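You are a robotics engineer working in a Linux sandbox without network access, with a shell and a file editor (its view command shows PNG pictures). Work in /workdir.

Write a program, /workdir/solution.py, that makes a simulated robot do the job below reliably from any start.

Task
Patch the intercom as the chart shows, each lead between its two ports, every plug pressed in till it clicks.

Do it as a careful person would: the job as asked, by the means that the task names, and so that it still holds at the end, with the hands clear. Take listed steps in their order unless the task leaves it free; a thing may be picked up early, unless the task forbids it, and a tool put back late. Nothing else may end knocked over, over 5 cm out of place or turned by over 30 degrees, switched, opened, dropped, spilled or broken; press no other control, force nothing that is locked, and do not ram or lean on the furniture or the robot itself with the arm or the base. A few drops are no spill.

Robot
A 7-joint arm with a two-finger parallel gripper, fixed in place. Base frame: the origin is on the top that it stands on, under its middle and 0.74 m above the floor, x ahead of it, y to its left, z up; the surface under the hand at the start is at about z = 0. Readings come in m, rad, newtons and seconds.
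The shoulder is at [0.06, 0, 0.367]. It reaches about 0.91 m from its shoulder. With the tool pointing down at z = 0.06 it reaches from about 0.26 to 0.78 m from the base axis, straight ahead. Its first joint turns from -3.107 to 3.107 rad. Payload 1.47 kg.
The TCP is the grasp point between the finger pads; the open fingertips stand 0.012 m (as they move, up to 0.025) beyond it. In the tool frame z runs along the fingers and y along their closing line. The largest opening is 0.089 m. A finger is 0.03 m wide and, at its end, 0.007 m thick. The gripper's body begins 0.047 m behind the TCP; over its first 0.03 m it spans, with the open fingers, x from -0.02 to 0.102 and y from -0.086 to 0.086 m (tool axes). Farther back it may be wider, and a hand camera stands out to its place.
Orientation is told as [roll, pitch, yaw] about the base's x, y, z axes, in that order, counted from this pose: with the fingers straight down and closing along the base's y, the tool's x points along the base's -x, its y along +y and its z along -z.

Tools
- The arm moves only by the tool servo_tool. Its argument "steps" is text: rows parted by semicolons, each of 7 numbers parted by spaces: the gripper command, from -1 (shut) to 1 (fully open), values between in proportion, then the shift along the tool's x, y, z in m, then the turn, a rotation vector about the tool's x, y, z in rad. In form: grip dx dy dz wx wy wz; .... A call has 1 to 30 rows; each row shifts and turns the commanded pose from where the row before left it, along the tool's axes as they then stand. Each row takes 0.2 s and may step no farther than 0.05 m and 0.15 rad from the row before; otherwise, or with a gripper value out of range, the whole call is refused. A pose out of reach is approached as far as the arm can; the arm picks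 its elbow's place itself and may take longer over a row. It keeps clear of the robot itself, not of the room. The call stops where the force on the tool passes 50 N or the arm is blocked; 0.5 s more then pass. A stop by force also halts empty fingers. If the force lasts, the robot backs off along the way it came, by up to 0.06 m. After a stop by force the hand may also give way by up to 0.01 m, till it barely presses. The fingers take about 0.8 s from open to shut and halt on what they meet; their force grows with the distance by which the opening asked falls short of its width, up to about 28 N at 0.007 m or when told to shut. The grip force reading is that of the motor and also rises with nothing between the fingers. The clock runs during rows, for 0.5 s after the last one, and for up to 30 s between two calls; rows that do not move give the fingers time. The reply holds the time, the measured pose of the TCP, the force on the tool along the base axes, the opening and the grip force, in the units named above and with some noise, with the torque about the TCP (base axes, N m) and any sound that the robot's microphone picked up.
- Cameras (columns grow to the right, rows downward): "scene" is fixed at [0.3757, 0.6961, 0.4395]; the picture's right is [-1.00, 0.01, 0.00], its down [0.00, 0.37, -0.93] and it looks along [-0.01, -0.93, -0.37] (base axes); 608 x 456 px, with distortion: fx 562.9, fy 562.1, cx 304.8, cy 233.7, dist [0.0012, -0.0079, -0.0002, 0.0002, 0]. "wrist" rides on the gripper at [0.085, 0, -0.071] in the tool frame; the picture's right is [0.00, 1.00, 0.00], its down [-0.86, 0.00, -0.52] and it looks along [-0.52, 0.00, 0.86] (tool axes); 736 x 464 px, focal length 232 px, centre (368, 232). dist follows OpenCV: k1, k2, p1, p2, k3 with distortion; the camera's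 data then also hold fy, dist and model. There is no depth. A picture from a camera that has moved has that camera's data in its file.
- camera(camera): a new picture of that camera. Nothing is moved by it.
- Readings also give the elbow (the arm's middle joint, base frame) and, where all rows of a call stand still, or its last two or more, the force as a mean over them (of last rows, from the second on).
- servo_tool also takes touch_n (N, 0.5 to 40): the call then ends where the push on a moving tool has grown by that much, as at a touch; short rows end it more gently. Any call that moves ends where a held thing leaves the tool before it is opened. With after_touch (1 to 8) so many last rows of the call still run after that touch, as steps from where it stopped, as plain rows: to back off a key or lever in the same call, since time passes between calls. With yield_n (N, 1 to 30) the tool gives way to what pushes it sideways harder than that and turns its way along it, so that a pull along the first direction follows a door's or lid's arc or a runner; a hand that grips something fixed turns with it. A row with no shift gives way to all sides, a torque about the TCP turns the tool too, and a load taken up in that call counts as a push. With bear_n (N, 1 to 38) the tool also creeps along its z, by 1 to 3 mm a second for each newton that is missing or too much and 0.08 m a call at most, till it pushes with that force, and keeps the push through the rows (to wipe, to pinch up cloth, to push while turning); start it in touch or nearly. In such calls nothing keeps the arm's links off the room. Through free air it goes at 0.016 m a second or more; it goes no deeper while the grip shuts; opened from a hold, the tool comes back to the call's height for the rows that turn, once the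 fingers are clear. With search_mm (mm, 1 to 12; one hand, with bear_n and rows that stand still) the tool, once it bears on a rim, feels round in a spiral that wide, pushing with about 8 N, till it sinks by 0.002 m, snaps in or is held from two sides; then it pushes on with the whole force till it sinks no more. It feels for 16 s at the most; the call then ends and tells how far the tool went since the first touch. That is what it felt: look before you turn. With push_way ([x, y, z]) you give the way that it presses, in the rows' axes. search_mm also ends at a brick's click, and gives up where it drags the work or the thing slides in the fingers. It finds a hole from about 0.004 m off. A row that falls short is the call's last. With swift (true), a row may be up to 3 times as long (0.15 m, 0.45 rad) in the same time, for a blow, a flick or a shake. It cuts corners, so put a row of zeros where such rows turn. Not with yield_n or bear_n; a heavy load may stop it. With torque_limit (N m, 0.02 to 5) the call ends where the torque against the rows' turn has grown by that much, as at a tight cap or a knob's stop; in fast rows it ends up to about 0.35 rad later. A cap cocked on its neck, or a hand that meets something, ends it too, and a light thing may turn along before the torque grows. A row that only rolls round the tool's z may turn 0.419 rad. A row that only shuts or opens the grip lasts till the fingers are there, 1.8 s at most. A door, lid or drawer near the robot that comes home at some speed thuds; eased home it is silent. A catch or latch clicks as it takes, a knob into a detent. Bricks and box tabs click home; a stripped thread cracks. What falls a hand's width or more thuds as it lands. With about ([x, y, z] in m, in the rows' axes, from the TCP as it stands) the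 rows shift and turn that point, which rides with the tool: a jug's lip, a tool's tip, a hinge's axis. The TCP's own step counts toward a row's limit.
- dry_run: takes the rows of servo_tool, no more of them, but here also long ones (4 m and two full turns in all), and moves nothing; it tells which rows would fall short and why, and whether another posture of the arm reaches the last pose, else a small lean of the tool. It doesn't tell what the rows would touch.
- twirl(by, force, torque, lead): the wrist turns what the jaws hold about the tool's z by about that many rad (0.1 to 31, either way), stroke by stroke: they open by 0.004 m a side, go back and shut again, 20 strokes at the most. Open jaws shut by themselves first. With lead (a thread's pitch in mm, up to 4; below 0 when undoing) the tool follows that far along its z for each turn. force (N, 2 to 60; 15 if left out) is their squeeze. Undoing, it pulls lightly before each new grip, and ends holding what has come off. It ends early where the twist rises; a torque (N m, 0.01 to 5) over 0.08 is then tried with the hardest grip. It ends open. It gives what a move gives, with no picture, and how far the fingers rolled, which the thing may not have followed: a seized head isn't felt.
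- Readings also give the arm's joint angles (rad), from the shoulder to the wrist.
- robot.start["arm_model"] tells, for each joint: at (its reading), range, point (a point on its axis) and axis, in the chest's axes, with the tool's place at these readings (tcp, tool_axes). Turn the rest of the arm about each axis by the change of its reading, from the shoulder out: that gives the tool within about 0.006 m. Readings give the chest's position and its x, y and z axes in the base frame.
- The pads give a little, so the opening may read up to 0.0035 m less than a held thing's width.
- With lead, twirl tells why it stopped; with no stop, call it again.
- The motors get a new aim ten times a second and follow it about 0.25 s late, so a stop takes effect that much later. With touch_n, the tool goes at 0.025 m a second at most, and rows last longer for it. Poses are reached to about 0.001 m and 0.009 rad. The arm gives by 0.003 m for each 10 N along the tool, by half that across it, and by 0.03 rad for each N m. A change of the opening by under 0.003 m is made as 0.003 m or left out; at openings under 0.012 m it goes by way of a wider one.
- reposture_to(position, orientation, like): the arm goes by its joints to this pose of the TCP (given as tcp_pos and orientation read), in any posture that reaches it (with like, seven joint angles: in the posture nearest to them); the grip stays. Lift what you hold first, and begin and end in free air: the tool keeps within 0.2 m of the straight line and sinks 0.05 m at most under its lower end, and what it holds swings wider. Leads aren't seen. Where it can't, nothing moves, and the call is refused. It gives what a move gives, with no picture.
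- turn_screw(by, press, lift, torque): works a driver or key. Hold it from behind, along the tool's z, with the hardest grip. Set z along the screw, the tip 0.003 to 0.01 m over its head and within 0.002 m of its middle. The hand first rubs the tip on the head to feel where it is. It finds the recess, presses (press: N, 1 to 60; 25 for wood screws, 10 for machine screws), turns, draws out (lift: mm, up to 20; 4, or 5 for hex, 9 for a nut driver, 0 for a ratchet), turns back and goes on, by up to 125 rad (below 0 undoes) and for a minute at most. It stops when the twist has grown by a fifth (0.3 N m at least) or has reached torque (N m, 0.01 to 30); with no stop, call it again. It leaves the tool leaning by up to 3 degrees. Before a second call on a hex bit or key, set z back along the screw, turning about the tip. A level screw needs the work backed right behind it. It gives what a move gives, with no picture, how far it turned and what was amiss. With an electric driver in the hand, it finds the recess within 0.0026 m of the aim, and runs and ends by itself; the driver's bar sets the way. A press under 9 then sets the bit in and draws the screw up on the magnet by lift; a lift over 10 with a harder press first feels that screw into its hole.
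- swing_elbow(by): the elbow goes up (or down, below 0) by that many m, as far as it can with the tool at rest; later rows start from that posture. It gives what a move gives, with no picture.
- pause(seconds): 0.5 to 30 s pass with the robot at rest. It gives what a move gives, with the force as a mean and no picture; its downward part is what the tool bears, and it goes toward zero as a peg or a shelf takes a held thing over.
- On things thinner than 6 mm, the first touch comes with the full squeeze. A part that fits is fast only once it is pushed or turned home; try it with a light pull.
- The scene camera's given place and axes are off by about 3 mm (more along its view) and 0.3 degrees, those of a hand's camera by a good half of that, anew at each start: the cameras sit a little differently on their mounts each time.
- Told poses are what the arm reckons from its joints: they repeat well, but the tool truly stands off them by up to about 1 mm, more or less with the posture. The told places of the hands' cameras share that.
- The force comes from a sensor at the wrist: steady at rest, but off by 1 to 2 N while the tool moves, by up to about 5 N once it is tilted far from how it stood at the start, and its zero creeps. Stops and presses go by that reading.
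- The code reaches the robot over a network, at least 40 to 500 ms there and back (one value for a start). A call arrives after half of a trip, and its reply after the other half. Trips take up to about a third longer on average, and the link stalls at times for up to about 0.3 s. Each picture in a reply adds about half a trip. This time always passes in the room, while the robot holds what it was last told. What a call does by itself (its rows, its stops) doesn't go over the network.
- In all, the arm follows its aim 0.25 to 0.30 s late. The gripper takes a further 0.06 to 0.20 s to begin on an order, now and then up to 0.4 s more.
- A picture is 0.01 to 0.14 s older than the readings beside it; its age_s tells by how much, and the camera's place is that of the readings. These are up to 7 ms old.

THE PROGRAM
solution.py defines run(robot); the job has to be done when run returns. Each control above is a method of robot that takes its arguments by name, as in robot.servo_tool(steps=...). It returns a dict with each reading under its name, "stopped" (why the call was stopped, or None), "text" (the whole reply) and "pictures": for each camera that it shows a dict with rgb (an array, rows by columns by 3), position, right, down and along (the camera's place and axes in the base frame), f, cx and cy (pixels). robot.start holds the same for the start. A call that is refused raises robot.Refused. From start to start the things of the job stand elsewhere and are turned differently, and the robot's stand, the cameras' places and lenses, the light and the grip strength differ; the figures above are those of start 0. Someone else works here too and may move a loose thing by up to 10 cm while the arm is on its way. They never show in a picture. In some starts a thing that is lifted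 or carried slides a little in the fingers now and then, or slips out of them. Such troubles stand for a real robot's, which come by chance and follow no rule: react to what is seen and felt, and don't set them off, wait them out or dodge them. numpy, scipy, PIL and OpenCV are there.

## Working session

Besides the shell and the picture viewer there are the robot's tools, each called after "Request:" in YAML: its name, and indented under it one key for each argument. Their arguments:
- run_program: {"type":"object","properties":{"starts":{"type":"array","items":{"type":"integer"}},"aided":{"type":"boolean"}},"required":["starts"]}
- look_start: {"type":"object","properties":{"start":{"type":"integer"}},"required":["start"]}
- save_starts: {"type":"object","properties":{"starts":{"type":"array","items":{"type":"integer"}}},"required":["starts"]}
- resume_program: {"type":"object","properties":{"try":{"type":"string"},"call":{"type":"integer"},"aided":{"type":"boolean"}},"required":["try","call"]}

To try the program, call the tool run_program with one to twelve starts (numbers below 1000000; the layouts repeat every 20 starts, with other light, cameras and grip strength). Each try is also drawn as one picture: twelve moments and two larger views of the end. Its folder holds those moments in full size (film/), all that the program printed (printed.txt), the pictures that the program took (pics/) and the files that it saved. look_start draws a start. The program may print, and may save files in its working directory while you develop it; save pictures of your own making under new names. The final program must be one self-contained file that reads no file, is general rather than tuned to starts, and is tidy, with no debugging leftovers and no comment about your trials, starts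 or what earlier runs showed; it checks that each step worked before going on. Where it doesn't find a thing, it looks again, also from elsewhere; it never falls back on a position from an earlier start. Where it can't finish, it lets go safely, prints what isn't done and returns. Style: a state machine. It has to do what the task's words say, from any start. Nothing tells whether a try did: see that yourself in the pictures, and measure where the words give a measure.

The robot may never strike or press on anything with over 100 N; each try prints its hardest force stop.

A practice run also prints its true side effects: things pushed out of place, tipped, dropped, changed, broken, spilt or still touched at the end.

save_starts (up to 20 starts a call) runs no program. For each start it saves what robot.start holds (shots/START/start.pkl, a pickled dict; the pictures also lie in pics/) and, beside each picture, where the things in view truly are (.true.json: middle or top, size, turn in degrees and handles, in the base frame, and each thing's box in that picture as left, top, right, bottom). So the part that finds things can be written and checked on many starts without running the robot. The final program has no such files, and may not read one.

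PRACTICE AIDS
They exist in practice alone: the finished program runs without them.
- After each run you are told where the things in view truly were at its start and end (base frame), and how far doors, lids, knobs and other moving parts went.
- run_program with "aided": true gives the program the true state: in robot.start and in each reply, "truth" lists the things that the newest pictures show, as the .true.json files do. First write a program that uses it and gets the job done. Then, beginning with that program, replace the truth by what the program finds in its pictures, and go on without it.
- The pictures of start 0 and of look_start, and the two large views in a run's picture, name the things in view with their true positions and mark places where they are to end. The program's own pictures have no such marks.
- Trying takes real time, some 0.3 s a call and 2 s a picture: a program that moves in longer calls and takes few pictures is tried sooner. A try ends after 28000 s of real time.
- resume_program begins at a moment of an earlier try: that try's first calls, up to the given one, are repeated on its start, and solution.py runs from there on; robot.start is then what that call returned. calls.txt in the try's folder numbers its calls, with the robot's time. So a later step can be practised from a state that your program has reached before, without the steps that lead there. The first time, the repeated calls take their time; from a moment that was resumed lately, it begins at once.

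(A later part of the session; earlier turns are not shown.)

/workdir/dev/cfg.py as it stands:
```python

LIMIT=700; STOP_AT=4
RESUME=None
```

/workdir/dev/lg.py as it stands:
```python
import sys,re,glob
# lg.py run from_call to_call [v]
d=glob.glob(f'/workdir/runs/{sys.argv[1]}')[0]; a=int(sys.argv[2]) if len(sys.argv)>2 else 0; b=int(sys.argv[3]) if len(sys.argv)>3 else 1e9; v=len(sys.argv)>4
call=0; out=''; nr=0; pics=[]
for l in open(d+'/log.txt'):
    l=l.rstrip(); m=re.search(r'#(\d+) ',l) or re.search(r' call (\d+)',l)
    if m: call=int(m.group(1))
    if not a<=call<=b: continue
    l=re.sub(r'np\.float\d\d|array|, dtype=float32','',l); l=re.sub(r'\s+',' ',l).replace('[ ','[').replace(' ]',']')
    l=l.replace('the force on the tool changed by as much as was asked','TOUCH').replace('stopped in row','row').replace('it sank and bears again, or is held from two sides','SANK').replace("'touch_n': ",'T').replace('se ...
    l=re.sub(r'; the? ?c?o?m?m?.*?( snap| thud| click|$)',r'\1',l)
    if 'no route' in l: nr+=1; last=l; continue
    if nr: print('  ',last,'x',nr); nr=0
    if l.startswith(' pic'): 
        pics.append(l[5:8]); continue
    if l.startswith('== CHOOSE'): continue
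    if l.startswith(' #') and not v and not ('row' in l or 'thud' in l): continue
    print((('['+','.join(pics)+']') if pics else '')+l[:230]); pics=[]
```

```bash
cd /workdir; python3 dev/lg.py 017_start9 0 10 v | head -8; python3 dev/lg.py 017_start1 0 120 v | cut -c1-170
```

```text
== FIND_BOXES None None call 0 t 0 real 0
    no route (swing) [-1.548 0.831 1.887 2.187 -0.799 1.368 -2.464] [0.222 -0.365 0.36] -1.15 x 4
== FIND_BOXES None None call 0 t 0 real 1
    no route (swing) [-1.548 0.831 1.887 2.187 -0.799 1.368 -2.464] [0.074 -0.4 0.36] -1.54 x 5
== FIND_BOXES None None call 0 t 0 real 2
    no route (swing) [-1.548 0.831 1.887 2.187 -0.799 1.368 -2.464] [0.289 -0.328 0.36] -0.96 x 4
== FIND_BOXES None None call 0 t 0 real 3
== FIND_BOXES None None call 0 t 0 real 0
 #1 repost t4 n1 [0.223 0.366 0.36] F [0.1 -0.2 -0.3] w 0.0887 J 0.0 0.0 -0.0
[000] #3 repost t6 n1 [0.431 0.149 0.36] F [-0.1 0.2 -0.4] w 0.0887 J 0.0 0.0 -0.0
[001] #5 repost t9 n1 [0.431 -0.151 0.36] F [-0.5 0.1 0.] w 0.0887 J -0.0 0.0 -0.0
[002] #7 repost t11 n1 [0.222 -0.365 0.36] F [-0.3 0.1 0.1] w 0.0887 J -0.0 -0.0 0.0
[003] #9 t21 n1 [0.223 -0.365 0.36] F [-0.4 0.3 0.1] w 0.0299 J -0.0 -0.0 0.0
== MEASURE_BOXES None None call 9 t 21 real 27
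 #10 repost t23 n1 [0.422 -0.187 0.307] F [-0.2 0.2 0.1] w 0.0299 J -0.0 -0.0 0.8
 #11 repost t26 n1 [0.461 0.078 0.251] F [-0.3 0. 0.2] w 0.0299 J 0.0 -0.0 1.7
 #12 repost t28 n1 [0.319 0.306 0.193] F [-0.3 0.3 0.1] w 0.0299 J 0.2 -0.0 2.5
[004] #14 repost t31 n1 [0.27 0.256 0.194] F [0.2 0.7 0.2] w 0.0299 J 0.0 -0.0 0.9
[005] #16 repost t36 n1 [0.319 0.207 0.193] F [-0.3 0.4 0.1] w 0.0299 J -0.0 0.0 -0.9
[006] #18 repost t39 n1 [0.368 0.245 0.193] F [-0.4 -0.1 0.1] w 0.0299 J -0.0 0.1 -2.3
[007]== READ_CHART None None call 19 t 39 real 48
== FIND_PLUG blue (0, 4) call 19 t 39 real 49
 #20 repost t43 n1 [0.302 0.233 0.175] F [-0.3 0.2 0.3] w 0.0299 J 0.0 0.1 -2.2
[008] #22 repost t45 n1 [0.298 0.043 0.081] F [-0.1 -0.2 -0.1] w 0.0299 J -0.0 0.5 -2.9
[009] #24 repost t47 n1 [0.247 0.002 0.111] F [-0.3 0. -0.2] w 0.0299 J -0.1 0.3 -2.8
[010] plug [0.151 0.106 0.007] nose [-0.79 -0.61 0.] x.up 0.0 err [-0.9 -0.1 0.] 0deg [5.5 5.9 5.8] [4.5 5.4 5.1]
 plug [0.176 0.073 0.007] nose [-0.8 -0.61 0.] x.up 0.0 err [-0.2 0.2 0.] 1deg [5.6 5.7 5.5] [4.6 4.9 4.6]
 grasps 0 []
 grasps 0 []
 shifting 11 [(1.03, False), (1.03, False)]
 shifting 7 [(0.96, False), (1.43, False)]
== MOVE_LEAD blue (0, 4) call 25 t 47 real 60
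 #26 repost t54 n1 [0.21 0.099 0.102] F [-0.3 0.1 0.1] w 0.0299 J 0.0 -0.0 -0.0
 #27 t56 n1 [0.21 0.099 0.092] F [-0.3 -0.2 0.1] w 0.0299 J 0.0 -0.0 -0.0
 #28 t60 n17 {T5} [0.201 0.092 0.029] F [-0.1 0. 0.1] w 0.018 J -0.0 -0.1 0.0
 #29 t61 n1 [0.201 0.092 0.029] F [-0.2 0.3 0.6] w 0.016 J -0.0 -0.1 0.0
 #30 t63 n1 [0.201 0.092 0.029] F [-0.2 0. 0.5] w 0.018 J -0.0 -0.1 0.0
 #31 t66 n3 {T5} [0.209 0.099 0.092] F [-0.6 0. 0.] w 0.018 J 0.0 -0.0 -0.0
 #32 t68 n1 [0.209 0.099 0.092] F [-0.6 0.2 0.1] w 0.0299 J 0.0 -0.0 -0.0
== FIND_PLUG yellow (0, 0) call 32 t 68 real 79
 #33 t69 n1 {T5} [0.209 0.099 0.112] F [-0.4 0.2 0.4] w 0.0299 J 0.0 -0.0 -0.1
 #34 repost t71 n1 [0.385 0.32 0.174] F [-0.1 0.1 0.5] w 0.0299 J -0.0 -0.0 0.1
[011] #36 repost t74 n1 [0.273 0.542 0.123] F [-0.2 0.2 0.] w 0.0299 J 0.0 -0.0 0.5
[012] #38 repost t76 n1 [0.21 0.39 0.102] F [0.4 -0.2 0.] w 0.0299 J -0.0 -0.1 0.1
[013] plug [0.339 0.508 0.007] nose [-0.9 -0.44 0.] x.up 0.0 err [0.5 0.8 0.] 0deg [5.9 5.8 4.2] [5.5 5.1 3.7]
 plug [0.357 0.47 0.007] nose [-0.9 -0.44 0.] x.up 0.0 err [0.5 0.1 0.] 0deg [5.9 5.9 4.5] [5.3 5.3 3.8]
 grasps 5 [(0.99, 1.0, 0.03, True), (1.3, 1.13, 0.03, True)]
 grasps 8 [(0.65, 1.0, 0.03, True), (0.9, 1.0, 0.024, True)]
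== GRASP yellow (0, 0) call 39 t 76 real 92
 #40 repost t83 n1 [0.381 0.482 0.089] F [-0.5 0. 0.4] w 0.0299 J 0.0 0.2 -2.8
[014] shift [0.2 0.1]
 #42 t88 n17 {T5} [0.363 0.473 0.029] F [-0.3 0. 0.6] w 0.0299 J 0.0 0.2 -2.8
 #43 t90 n1 [0.363 0.473 0.029] F [-0.5 0.1 1.1] w 0.016 J 0.0 0.2 -2.8
== STAND_UP yellow (0, 0) call 43 t 90 real 104
 #44 t101 n19 {T5} [0.473 0.397 0.106] F [-0.2 0.1 0.1] w 0.016 J -0.2 0.2 -2.6
 #45 t103 n1 {T5} [0.468 0.369 0.108] F [0. -0.1 0.1] w 0.016 J -0.2 0.2 -2.5
 #46 t104 n1 {T5} [0.468 0.37 0.109] F [-0.1 -0.2 0.1] w 0.016 J -0.2 0.2 -2.5
[015] held [-10. 17.] 1.0 seen [-9.6 17.3] 1.00 true pv [-9.3 0.3 16.4] sl 0.98 tiperr [-0.3 0. 0.1]
 #48 t106 n3 [0.468 0.37 0.109] F [-0.2 0. 0.2] w 0.016 J -0.2 0.2 -2.5
 #49 t108 n6 {T4} [0.468 0.37 0.079] F [-0.2 0.3 0.2] w 0.016 J -0.2 0.2 -2.5
 #50 t111 n11 {T2.5} [0.457 0.369 0.079] F [0.6 0.3 0.5] w 0.016 J -0.2 0.2 -2.5 row 8: TOUCH
 #51 t112 n3 [0.457 0.369 0.079] F [0.7 0.3 0.4] w 0.016 J -0.2 0.2 -2.5
 #52 t113 n1 [0.457 0.369 0.079] F [2.8 0.4 -0.1] w 0.016 J -0.2 0.2 -2.5
 #53 t115 n3 [0.457 0.369 0.079] F [2.5 0.1 0.1] w 0.016 J -0.2 0.2 -2.5
 wall [0.441 0.37 0.045] grip [-11.1 17.3] 0.94 goal 0.04
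 #54 t116 n2 [0.456 0.37 0.081] F [6.6 -0.1 -1.1] w 0.016 J -0.2 0.2 -2.5
 #55 t118 n2 [0.456 0.369 0.082] F [10.8 1. -2.5] w 0.016 J -0.2 0.2 -2.5
 #56 t119 n3 [0.454 0.368 0.087] F [15.2 0.8 -4.2] w 0.016 J -0.2 0.2 -2.5
 #57 t120 n2 [0.45 0.368 0.092] F [15.9 -1.3 -0.7] w 0.016 J -0.2 0.2 -2.5
 #58 t122 n2 [0.445 0.368 0.096] F [14.5 -1.4 2.4] w 0.016 J -0.2 0.2 -2.5
 #59 t123 n3 [0.437 0.369 0.098] F [11.4 -1.7 2.9] w 0.016 J -0.2 0.2 -2.5
 #60 t124 n2 [0.432 0.369 0.098] F [10.2 -0.7 2.] w 0.016 J -0.2 0.2 -2.5
 #61 t126 n1 [0.432 0.369 0.098] F [10.3 -0.5 1.7] w 0.016 J -0.2 0.2 -2.5
 #62 t127 n1 [0.431 0.369 0.097] F [10.2 -0.4 0.7] w 0.016 J -0.2 0.2 -2.5
 turned 0.06
 #63 t128 n5 [0.44 0.369 0.116] F [-0.2 -0.2 -0.2] w 0.016 J -0.2 0.2 -2.5
== STAND_UP yellow (0, 0) call 63 t 128 real 174
== BRING yellow (0, 0) call 63 t 128 real 174
 #64 t139 n12 {T5} [0.235 0.351 0.119] F [-0.2 0.1 0.] w 0.016 J -0.2 -0.1 -1.9
 #65 t141 n1 {T5} [0.235 0.35 0.108] F [-0.2 0.2 0.2] w 0.016 J -0.2 -0.0 -2.0
== SWEEP yellow (0, 0) call 65 t 141 real 198
 #66 t142 n2 [0.235 0.35 0.108] F [-0.4 0. 0.4] w 0.016 J -0.2 -0.0 -2.0
[016] #68 t145 n8 {T4} [0.235 0.367 0.089] F [0.1 0.5 0.6] w 0.016 J -0.2 0.0 -2.0
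 #69 t147 n10 {T3} [0.236 0.367 0.079] F [-0.1 -0.4 0.5] w 0.016 J -0.2 0.0 -2.0 row 7: TOUCH
 held [-11.1 16.3] 0.06 seen [-11.1 16.3] 0.06 true pv [-9.7 -0.4 15.9] sl 0.05 tiperr [-0.9 0.4 0.5]
 #70 t148 n2 [0.235 0.367 0.079] F [-0.1 -0.5 0.3] w 0.016 J -0.2 0.0 -2.0
 #71 t150 n4 {T5} [0.235 0.351 0.08] F [-0.1 0.2 0.5] w 0.016 J -0.2 -0.0 -2.0
== PRESS yellow (0, 0) call 71 t 150 real 216
 #72 t152 n3 [0.235 0.352 0.08] F [0.1 0. 0.3] w 0.016 J -0.2 -0.0 -2.0
 #73 t153 n7 {T7} [0.235 0.351 0.078] F [-0.4 0. 0.9] w 0.016 J -0.2 -0.0 -2.0 row 4: TOUCH
 #74 t157 n3 {'bear_n': 12, 'search_mm': 4} [0.235 0.351 0.07] F [0.2 0.4 1.2] w 0.016 J -0.2 -0.0 -1.9 row 3: SANK
 #75 t158 n3 [0.235 0.351 0.07] F [-0.3 -0.6 3.4] w 0.016 J -0.2 -0.0 -1.9
 #76 t160 n3 [0.235 0.351 0.07] F [-1. -2.6 8.6] w 0.016 J -0.2 -0.0 -1.9
 #77 t161 n3 [0.234 0.351 0.07] F [-0.1 -2. 11.9] w 0.016 J -0.2 -0.1 -1.9
 #78 t163 n3 [0.234 0.351 0.07] F [-1.7 -1.6 14.] w 0.016 J -0.2 -0.1 -1.9
 #79 t164 n3 [0.234 0.35 0.069] F [0.6 -0.8 15.] w 0.016 J -0.2 -0.1 -1.9
 #80 t166 n3 [0.234 0.351 0.069] F [0.1 -2.1 19.1] w 0.016 J -0.2 -0.1 -1.9
 #81 t167 n3 [0.234 0.35 0.065] F [0.1 1.7 11.4] w 0.016 J -0.2 -0.0 -1.9 snap
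== RELEASE yellow (0, 0) call 81 t 167 real 242
 #82 t168 n2 [0.235 0.35 0.065] F [1.1 0.6 0.8] w 0.016 J -0.2 -0.0 -1.9
 #83 t170 n1 [0.234 0.35 0.065] F [-0.1 0. 0.9] w 0.0241 J -0.2 -0.0 -1.9
 #84 t173 n2 {T5} [0.235 0.35 0.125] F [-0.1 0.1 0.6] w 0.0241 J -0.2 -0.1 -1.9
 #85 t174 n1 [0.235 0.35 0.125] F [-0.1 0.1 0.5] w 0.0299 J -0.2 -0.1 -1.9
== FIND_PLUG yellow (1, 2) call 85 t 174 real 248
 #86 t177 n1 {T5} [0.234 0.35 0.155] F [0.1 0.1 0.5] w 0.0299 J -0.2 -0.1 -1.9
 #87 repost t178 n1 [0.337 0.355 0.174] F [-0.1 0.3 0.3] w 0.0299 J -0.0 -0.0 -2.2
[017] #89 repost t182 n1 [0.412 0.601 0.113] F [0. 0.3 0.6] w 0.0299 J 0.1 -0.1 -2.1
[018] #91 repost t184 n1 [0.525 0.443 0.114] F [0. -0.4 0.6] w 0.0299 J -0.0 0.2 -2.5
[019] plug [0.388 0.493 0.01] nose [0.14 0.96 -0.24] x.up 0.01 err [0.4 0.7 -0.6] 1deg [5.2 5.4 5.8] [4.6 4.9 5.3]
 grasps 13 [(0.11, 0.85, 0.03, True), (0.36, 0.85, 0.024, True)]
== GRASP yellow (1, 2) call 92 t 184 real 258
 #93 repost t188 n1 [0.385 0.472 0.095] F [0.4 0.1 0.3] w 0.0299 J 0.0 1.2 -1.6
[020] shift [-0.2 -0.1]
 #95 t193 n17 {T5} [0.388 0.487 0.033] F [0.4 0.5 0.3] w 0.0299 J 0.1 1.4 -1.8
 #96 t194 n1 [0.388 0.487 0.032] F [0.3 0.2 0.3] w 0.016 J 0.1 1.4 -1.8
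== STAND_UP yellow (1, 2) call 96 t 194 real 268
 #97 t203 n27 {T5} [0.479 0.453 0.131] F [-0.3 0.2 0.6] w 0.016 J -0.3 0.3 -1.9
 #98 t208 n10 {T5} [0.466 0.37 0.151] F [0. 0.1 -0.2] w 0.016 J -0.2 0.2 -2.5
 #99 t210 n2 {T5} [0.466 0.369 0.112] F [-0.3 0.2 0.3] w 0.016 J -0.2 0.2 -2.5
[021] held [-10. 17.] 0.85 seen [-10. 17.] 0.85 true pv [-9.4 -0.4 14.6] sl 0.82 tiperr [0.2 0.2 1.7]
 #101 t212 n3 [0.466 0.369 0.112] F [-0.3 0.3 0.5] w 0.016 J -0.2 0.2 -2.5
 #102 t214 n7 {T4} [0.465 0.369 0.082] F [-0.2 0.3 0.] w 0.016 J -0.2 0.2 -2.5
 #103 t217 n11 {T2.5} [0.454 0.369 0.082] F [1.2 0.3 0.7] w 0.016 J -0.2 0.2 -2.5 row 9: TOUCH
 #104 t219 n3 [0.454 0.369 0.082] F [0.9 0.1 0.7] w 0.016 J -0.2 0.2 -2.5
 #105 t220 n1 [0.454 0.369 0.082] F [2.4 0.3 0.] w 0.016 J -0.2 0.2 -2.5
 #106 t221 n3 [0.454 0.369 0.082] F [2.2 0.4 0.2] w 0.016 J -0.2 0.2 -2.5
 wall [0.441 0.37 0.045] grip [-11.2 17.] 0.81 goal 0.04
 #107 t222 n2 [0.454 0.369 0.084] F [6.8 -0.4 -0.9] w 0.016 J -0.2 0.2 -2.5
 #108 t224 n2 [0.453 0.369 0.085] F [11.4 0.6 -1.4] w 0.016 J -0.2 0.2 -2.5
 #109 t225 n3 [0.451 0.368 0.092] F [15.5 0.5 -1.4] w 0.016 J -0.2 0.2 -2.5
 #110 t226 n2 [0.445 0.368 0.096] F [14.8 -1. 2.] w 0.016 J -0.2 0.2 -2.5
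 #111 t228 n3 [0.439 0.369 0.098] F [12.8 -1.2 3.7] w 0.016 J -0.2 0.2 -2.5
 #112 t229 n2 [0.431 0.369 0.099] F [11.5 -0.1 2.5] w 0.016 J -0.2 0.2 -2.5
 #113 t230 n1 [0.431 0.369 0.099] F [11.4 -0.1 1.9] w 0.016 J -0.2 0.2 -2.5
 #114 t231 n1 [0.431 0.369 0.099] F [11.7 0.2 2.1] w 0.016 J -0.2 0.2 -2.5
 turned 0.06
 #115 t233 n5 [0.44 0.369 0.118] F [0.2 0.4 0.6] w 0.016 J -0.2 0.2 -2.5
== STAND_UP yellow (1, 2) call 115 t 233 real 353
== BRING yellow (1, 2) call 115 t 233 real 353
 #116 t242 n7 {T5} [0.374 0.25 0.164] F [-0.1 0.4 0.4] w 0.016 J -0.3 -0.0 -2.4
 #117 t244 n1 {T5} [0.375 0.251 0.133] F [-0.2 0.9 0.5] w 0.016 J -0.3 0.0 -2.4
== SWEEP yellow (1, 2) call 117 t 244 real 380
 #118 t245 n2 [0.375 0.251 0.134] F [-0.2 0.7 0.3] w 0.016 J -0.3 0.0 -2.4
[022] #120 t248 n8 {T4} [0.375 0.267 0.113] F [-0.3 0.5 0.5] w 0.016 J -0.3 0.1 -2.5
```

```bash
cd /workdir; python3 dev/lg.py 017_start7 20 220 | cut -c1-190
```

```text
[008]== READ_CHART None None call 21 t 43 real 52
[009]== READ_CHART None None call 23 t 49 real 57
[010]== FIND_PLUG blue (0, 4) call 25 t 55 real 64
[011,012,013] plug [0.291 -0.476 0.008] nose [-1. -0.01 -0.04] x.up 1.0 err [-0.3 1.3 0.5] 2deg [4.8 4.5 5.2] [4. 3.5 4.6]
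 plug [0.291 -0.518 0.007] nose [-1. 0. 0.] x.up 0.0 err [0.1 1.3 0.] 0deg [5.4 4.9 5.1] [3.9 4. 4.5]
 grasps 19 [(0.35, 0.7, 0.03, False), (0.4, 0.85, 0.03, False)]
 grasps 16 [(0.05, 0.7, 0.03, True), (0.1, 0.85, 0.03, True)]
== GRASP blue (0, 4) call 31 t 64 real 74
[014] shift [0.1 0.8]
 #35 t78 n1 [0.305 -0.518 0.032] F [0.4 1.3 2.7] w 0.0168 J -0.1 -0.5 2.5 row 1: the force on the tool passed its limit at 50 N (the readings are from after the stop)
== STAND_UP blue (0, 4) call 35 t 78 real 90
[015] held [-10. 17.] 0.7 seen None true pv [-2.9 2.1 27.1] sl 0.89 tiperr [-12. -1.8 -6.]
== PUT_DOWN blue (0, 4) call 42 t 100 real 152
== FIND_PLUG yellow (0, 0) call 48 t 115 real 186
[016,017,018] plug [0.228 0. 0.007] nose [-0.99 -0.12 0.] x.up 0.0 err [0.3 1. 0.] 0deg [5.4 5.3 5.4] [4.6 4.5 5.1]
 plug [0.223 0.041 0.007] nose [-0.99 -0.11 0.] x.up 0.0 err [-0.3 0.2 0.] 0deg [5.6 5. 4.2] [5. 4.6 3.8]
 grasps 0 []
 grasps 0 []
 shifting 57 [(0.04, True), (0.15, True)]
 shifting 57 [(0.04, True), (0.15, True)]
== MOVE_LEAD yellow (0, 0) call 56 t 126 real 203
[019] shift [-0.4 0.3]
 #64 t159 n3 {T3} [0.459 -0.042 0.029] F [-0.4 0. 0.1] w 0.0159 J -0.1 -0.9 -0.8 row 3: TOUCH
== FIND_PLUG yellow (0, 0) call 67 t 164 real 261
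[020,021,022] plug [0.26 0.04 0.007] nose [-0.94 -0.33 0.] x.up 0.0 err [-0.4 0.2 0.] 1deg [5.2 5.9 5.2] [4.8 5.3 4.8]
 grasps 0 []
 shifting 43 [(0.04, True), (0.15, True)]
== MOVE_LEAD yellow (0, 0) call 73 t 170 real 272
[023] shift [-0. 0.]
 #80 t198 n3 {T3} [0.412 0.069 0.032] F [-0.3 0.9 0.3] w 0.0159 J 0.2 -1.0 -0.4 row 3: TOUCH
== FIND_PLUG green (0, 3) call 83 t 204 real 335
[024,025,026] plug [0.255 -0.424 0.01] nose [0.93 0.32 -0.17] x.up 0.1 err [-0.4 2.3 0.7] 3deg [4.6 5.7 5.4] [4.1 4.5 3.7]
 plug [0.239 -0.412 0.015] nose [0.99 0.11 -0.12] x.up 0.67 err [2.6 -1.6 4.2] 7deg [0.2 4.3 4.3] [0.1 3.6 3.3]
 grasps 4 [(1.0, 1.0, 0.024, True), (1.12, 1.0, 0.03, True)]
 grasps 19 [(1.44, 0.85, 0.024, True), (1.49, 0.7, 0.024, True)]
== GRASP green (0, 3) call 90 t 214 real 348
[027] shift [0. -1.2]
 #93 t223 n17 {T5} [0.249 -0.43 0.046] F [0.1 0.3 0.5] w 0.0241 J 0.0 0.6 -2.1 row 16: TOUCH
== FIND_PLUG red (1, 0) call 95 t 227 real 363
[028,029,030] plug [0.39 0.153 0.012] nose [-0.96 -0.06 0.26] x.up 0.15 err [0.1 2.8 8.6] 16deg [5.5 3. 3.1] [5.1 2.3 2.4]
 grasps 9 [(2.19, 0.85, 0.024, True), (2.51, 1.0, 0.03, True)]
 shifting 67 [(1.08, False), (1.08, False)]
== GRASP red (1, 0) call 102 t 235 real 375
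    no route (swing) [0.717 -0.326 0.009 2.852 -0.005 0.613 0.435] [0.434 0.163 0.08] -3.12 x 1
[031] shift [0.1 0.5]
 #105 t245 n17 {T5} [0.413 0.16 0.042] F [0. 1. -0.3] w 0.0299 J 0.1 0.1 -2.8 row 16: TOUCH
== FIND_PLUG orange (0, 1) call 107 t 250 real 394
[032,033,034] plug [0.291 0.17 0.007] nose [-1. 0.07 0.] x.up 0.0 err [-0.8 -0.2 0.] 0deg [5.7 5.6 5.4] [5.2 5. 4.7]
 plug [0.294 0.132 0.007] nose [-1. 0.07 0.] x.up 0.0 err [0.3 0.3 0.] 0deg [5.8 5.4 5.2] [5.2 4.9 4.7]
 grasps 9 [(0.39, 0.7, 0.03, True), (0.44, 0.85, 0.03, True)]
 grasps 1 [(1.64, 1.13, 0.03, True)]
== GRASP orange (0, 1) call 113 t 256 real 405
[035] shift [1.6 0.1]
== STAND_UP orange (0, 1) call 117 t 265 real 419
[036] held [-10. 17.] 0.7 seen [-8.7 18.5] 0.70 true pv [-8.8 -0.4 17.7] sl 0.72 tiperr [-1.6 0.4 -0.4]
 #125 t297 n11 {T2.5} [0.193 -0.204 0.062] F [-1.1 0.7 -1.] w 0.0159 J -0.1 0.5 -1.3 row 8: TOUCH
 wall [0.205 -0.205 0.02] grip [-9.8 18.5] 0.67 goal 0.04
 turned 0.06
== STAND_UP orange (0, 1) call 136 t 310 real 554
== BRING orange (0, 1) call 136 t 310 real 554
== SWEEP orange (0, 1) call 139 t 317 real 572
[037] #143 t323 n10 {T3} [0.28 -0.199 0.081] F [-0.1 0.8 -0.3] w 0.0159 J -0.1 -0.1 -0.6 row 7: TOUCH
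 held [-9.8 18.7] 0.06 seen [-9.8 18.7] 0.08 true pv [-8.7 -0.1 18.8] sl 0.06 tiperr [-1. 0.1 -0.1]
== PRESS orange (0, 1) call 145 t 325 real 592
 #147 t329 n7 {T7} [0.263 -0.2 0.073] F [-0.5 0.4 -1.5] w 0.0159 J -0.1 -0.2 -0.6 row 7: TOUCH
== RELEASE orange (0, 1) call 153 t 336 real 617
== FIND_PLUG orange (1, 4) call 157 t 343 real 628
[038,039,040] plug [0.301 -0.008 0.011] nose [-0.28 0.96 -0.] x.up 0.79 err [-0.1 0.4 0.1] 2deg [5.8 5.2 5.7] [5.3 4.6 5.]
 grasps 0 []
 shifting 68 [(0.0, True), (0.0, True)]
== MOVE_LEAD orange (1, 4) call 164 t 350 real 638
[041] shift [0.3 0.2]
== FIND_PLUG orange (1, 4) call 171 t 366 real 653
[042,043,044] no plug near [0.24 -0.22 0.037] truth [(([0.25 , -0.2 , 0.032]), ([0.02, 0. , -1.])), (([0.304, -0.017, 0.011]), ([0.28, -0.96, -0.02]))]
[045,046] no plug near [0.24 -0.22 0.037] truth [(([0.25 , -0.2 , 0.032]), ([0.02, 0. , -1.])), (([0.304, -0.017, 0.011]), ([0.28, -0.96, -0.02]))]
[047,048] plug [0.302 -0.009 0.011] nose [-0.29 0.96 -0.04] x.up 0.84 err [-0. 0.2 0.] 2deg [0. 5.7 5.1] [0. 5. 4.4]
 grasps 3 [(1.19, 0.85, 0.024, False), (1.74, 1.0, 0.024, False)]
== GRASP orange (1, 4) call 188 t 386 real 677
[049] shift [0.7 1.]
== STAND_UP orange (1, 4) call 194 t 400 real 687
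[050] held [-10. 17.] 0.85 seen [-9.2 17.7] 0.85 true pv [-5.6 7.2 24.6] sl 0.01 tiperr [20.1 19.5 -2.9]
 #203 t436 n11 {T2.5} [0.373 -0.4 0.082] F [-0.6 0.6 -0.2] w 0.0139 J 0.1 -0.1 -2.4 row 8: TOUCH
 wall [0.373 -0.384 0.045] grip [-9.9 17.7] 0.83 goal 0.04
 turned 0.06
== STAND_UP orange (1, 4) call 212 t 447 real 791
```

```bash
cd /workdir; python3 dev/lg.py 017_start4 20 220 | cut -c1-190
```

```text
[008]== READ_CHART None None call 21 t 48 real 57
[009]== READ_CHART None None call 23 t 55 real 64
[010]== FIND_PLUG yellow (0, 0) call 25 t 62 real 73
[011,012,013] plug [0.224 0.067 0.007] nose [-1. -0.02 0.] x.up 0.0 err [-0.9 0.3 0.] 0deg [5.3 5.8 5.7] [4.7 5.2 5.3]
 plug [0.225 0.026 0.007] nose [-1. -0.02 0.] x.up 0.0 err [-1.2 0.8 0.] 0deg [5.5 5.8 5.4] [4.9 5.2 5.1]
 grasps 0 []
 grasps 0 []
 shifting 52 [(0.04, True), (0.15, True)]
 shifting 52 [(0.04, True), (0.15, True)]
== MOVE_LEAD yellow (0, 0) call 32 t 72 real 88
[014] shift [-0.5 0.2]
== FIND_PLUG yellow (0, 0) call 42 t 111 real 144
[015,016,017] no plug near [0.309 0.066 0.007] truth [(([0.303, 0.268, 0.007]), ([-0.59, 0.81, -0.])), (([0.216, 0.024, 0.007]), ([-0.91, -0.42, -0.]))]
[018,019] plug [0.31 0.258 0.007] nose [-0.58 0.81 0.] x.up 0.0 err [0.1 -0.3 0.] 0deg [5.9 5.6 5.4] [5.5 5. 4.6]
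 grasps 19 [(0.05, 0.7, 0.03, True), (0.1, 0.85, 0.03, True)]
== GRASP yellow (0, 0) call 53 t 128 real 162
[020] shift [0.6 0.1]
== STAND_UP yellow (0, 0) call 57 t 142 real 172
[021] held [-10. 17.] 0.7 seen [-9. 18.1] 0.70 true pv [-8. 1.1 17.8] sl 0.77 tiperr [-3.8 -0.7 0.5]
 #66 t182 n11 {T2.5} [0.191 -0.199 0.063] F [-1.2 0. 0.1] w 0.0159 J -0.0 -0.0 -1.0 row 7: TOUCH
 wall [0.205 -0.199 0.02] grip [-8.8 18.1] 0.71 goal 0.04
 turned 0.05
== STAND_UP yellow (0, 0) call 75 t 195 real 281
== BRING yellow (0, 0) call 75 t 195 real 281
== SWEEP yellow (0, 0) call 77 t 204 real 298
[022] #81 t210 n10 {T3} [0.277 -0.099 0.08] F [-0.2 1.1 1.3] w 0.0159 J 0.4 -0.1 -0.3 row 7: TOUCH
 held [-8.8 17.8] 0.05 seen [-8.8 17.8] 0.01 true pv [-8.9 0.6 17.2] sl 0.06 tiperr [-0.3 -0.7 0.5]
== PRESS yellow (0, 0) call 83 t 214 real 318
 #85 t217 n7 {T7} [0.263 -0.099 0.075] F [-0.3 -0.1 -2.9] w 0.0159 J 0.4 -0.2 -0.3 row 6: TOUCH
== RELEASE yellow (0, 0) call 91 t 226 real 339
== FIND_PLUG yellow (1, 2) call 95 t 234 real 346
[023,024,025] plug [0.212 -0.003 0.014] nose [-0.05 0.96 -0.27] x.up 0.95 err [-8.5 4.3 0.2] 51deg [5.7 5.4 4.2] [5. 4.9 3.7]
 grasps 0 []
 shifting 2 [(0.15, True), (0.4, True)]
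== MOVE_LEAD yellow (1, 2) call 104 t 249 real 362
[026] shift [0.4 -1.7]
 #115 t292 n3 {T3} [0.457 0.049 0.033] F [-0.6 0.5 1.2] w 0.0159 J 0.1 -1.0 -0.3 row 3: TOUCH
== FIND_PLUG yellow (1, 2) call 118 t 298 real 469
[027,028,029] plug [0.387 0.055 0.008] nose [-0.89 -0.45 0.02] x.up 1.0 err [-3.7 4. 0.4] 28deg [5.2 4.6 5.5] [4.7 4. 5.1]
 grasps 0 []
 shifting 110 [(0.71, True), (1.02, True)]
== MOVE_LEAD yellow (1, 2) call 125 t 308 real 481
[030] shift [-0.3 -0.6]
 #129 t320 n17 {T5} [0.387 0.054 0.032] F [-0.9 0.5 1.9] w 0.0241 J -0.0 -0.1 -0.1 row 17: TOUCH
 #133 t336 n3 {T3} [0.457 0.038 0.032] F [-1.6 -0.2 1.4] w 0.0141 J -0.1 -0.7 -0.7 row 3: TOUCH
== FIND_PLUG yellow (1, 2) call 136 t 342 real 558
[031,032,033] plug [0.388 0.047 0.007] nose [-0.31 -0.95 0.] x.up 0.0 err [-5.1 1.2 -1.] 28deg [5.7 5.7 5.4] [4.8 5. 4.7]
 grasps 20 [(1.44, 0.7, 0.024, True), (1.49, 0.85, 0.024, True)]
== GRASP yellow (1, 2) call 143 t 352 real 570
[034] shift [-1.1 0.2]
 #147 t366 n17 {T5} [0.393 0.061 0.031] F [-0.3 0.6 1.6] w 0.0241 J -0.1 -0.6 2.9 row 17: TOUCH
== FIND_PLUG yellow (1, 2) call 149 t 371 real 597
[035,036,037] plug [0.387 0.048 0.008] nose [-0.26 -0.97 0.01] x.up 1.0 err [-5.4 -0. 0.3] 26deg [5.8 5.6 4.1] [5.3 5.3 3.4]
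 grasps 20 [(2.09, 0.7, 0.03, False), (2.13, 0.85, 0.03, False)]
 shifting 167 [(1.03, False), (1.03, False)]
== MOVE_LEAD yellow (1, 2) call 155 t 379 real 608
 #157 t388 n17 {T5} [0.404 0.069 0.04] F [-0.7 -0.1 1.4] w 0.0181 J -0.1 -0.9 2.5 row 17: TOUCH
== FIND_PLUG blue (0, 4) call 159 t 392 real 620
[038,039,040] plug [0.344 -0.441 0.007] nose [-0.85 -0.53 0.] x.up 0.0 err [-0.9 0.5 0.] 1deg [5.3 4.2 5.6] [4.1 3.3 4.6]
 plug [0.321 -0.405 0.007] nose [-0.85 -0.53 0.] x.up 0.0 err [-0.5 0.8 0.] 1deg [5.5 4.5 5.7] [4.2 3.5 4.3]
 grasps 14 [(0.05, 0.7, 0.03, True), (0.1, 0.85, 0.03, True)]
 grasps 6 [(0.99, 1.0, 0.03, True), (0.99, 1.0, 0.03, True)]
== GRASP blue (0, 4) call 166 t 402 real 631
[041] shift [0. 0.2]
== STAND_UP blue (0, 4) call 171 t 416 real 644
[042] held [-10. 17.] 0.7 seen [-9. 18.1] 0.70 true pv [-9.9 -0.7 18.4] sl 0.76 tiperr [-1.7 0.6 -0.2]
 #178 t441 n11 {T2.5} [0.452 -0.319 0.087] F [0.7 -0.3 0.3] w 0.0159 J 0.2 -0.2 2.6 row 8: TOUCH
 wall [0.439 -0.32 0.045] grip [-9.3 18.1] 0.69 goal 0.04
 turned 0.04
== STAND_UP blue (0, 4) call 188 t 455 real 715
```

```bash
cd /workdir; ls; wc -l src/*.py; cat dev/mk.sh dev/build.sh
```

```text
dev
pics
runs
shots
solution.py
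src
src_v1
start0
  122 src/a_geometry.py
  192 src/b_hand.py
   75 src/c_view.py
  218 src/d_site.py
  182 src/e_room.py
  275 src/f_plugs.py
  210 src/g_plans.py
   86 src/h_moves.py
  460 src/i_job.py
 1820 total
#!/bin/sh
# mk.sh LIMIT STOP_AT [state file]
cd /workdir; { echo; echo "LIMIT=${1:-3000}; STOP_AT=${2:-10}"; if [ -n "$3" ]; then python3 -c "print('RESUME=%r'%open('$3','rb').read().hex())"; else echo "RESUME=None"; fi; } > dev/cfg.py
sh dev/build.sh dev/cfg.py dev/dbg.py
#!/bin/sh
cat /workdir/src/[a-y]_*.py "$@" > /workdir/solution.py && python3 -c "import ast;ast.parse(open('/workdir/solution.py').read())"
```

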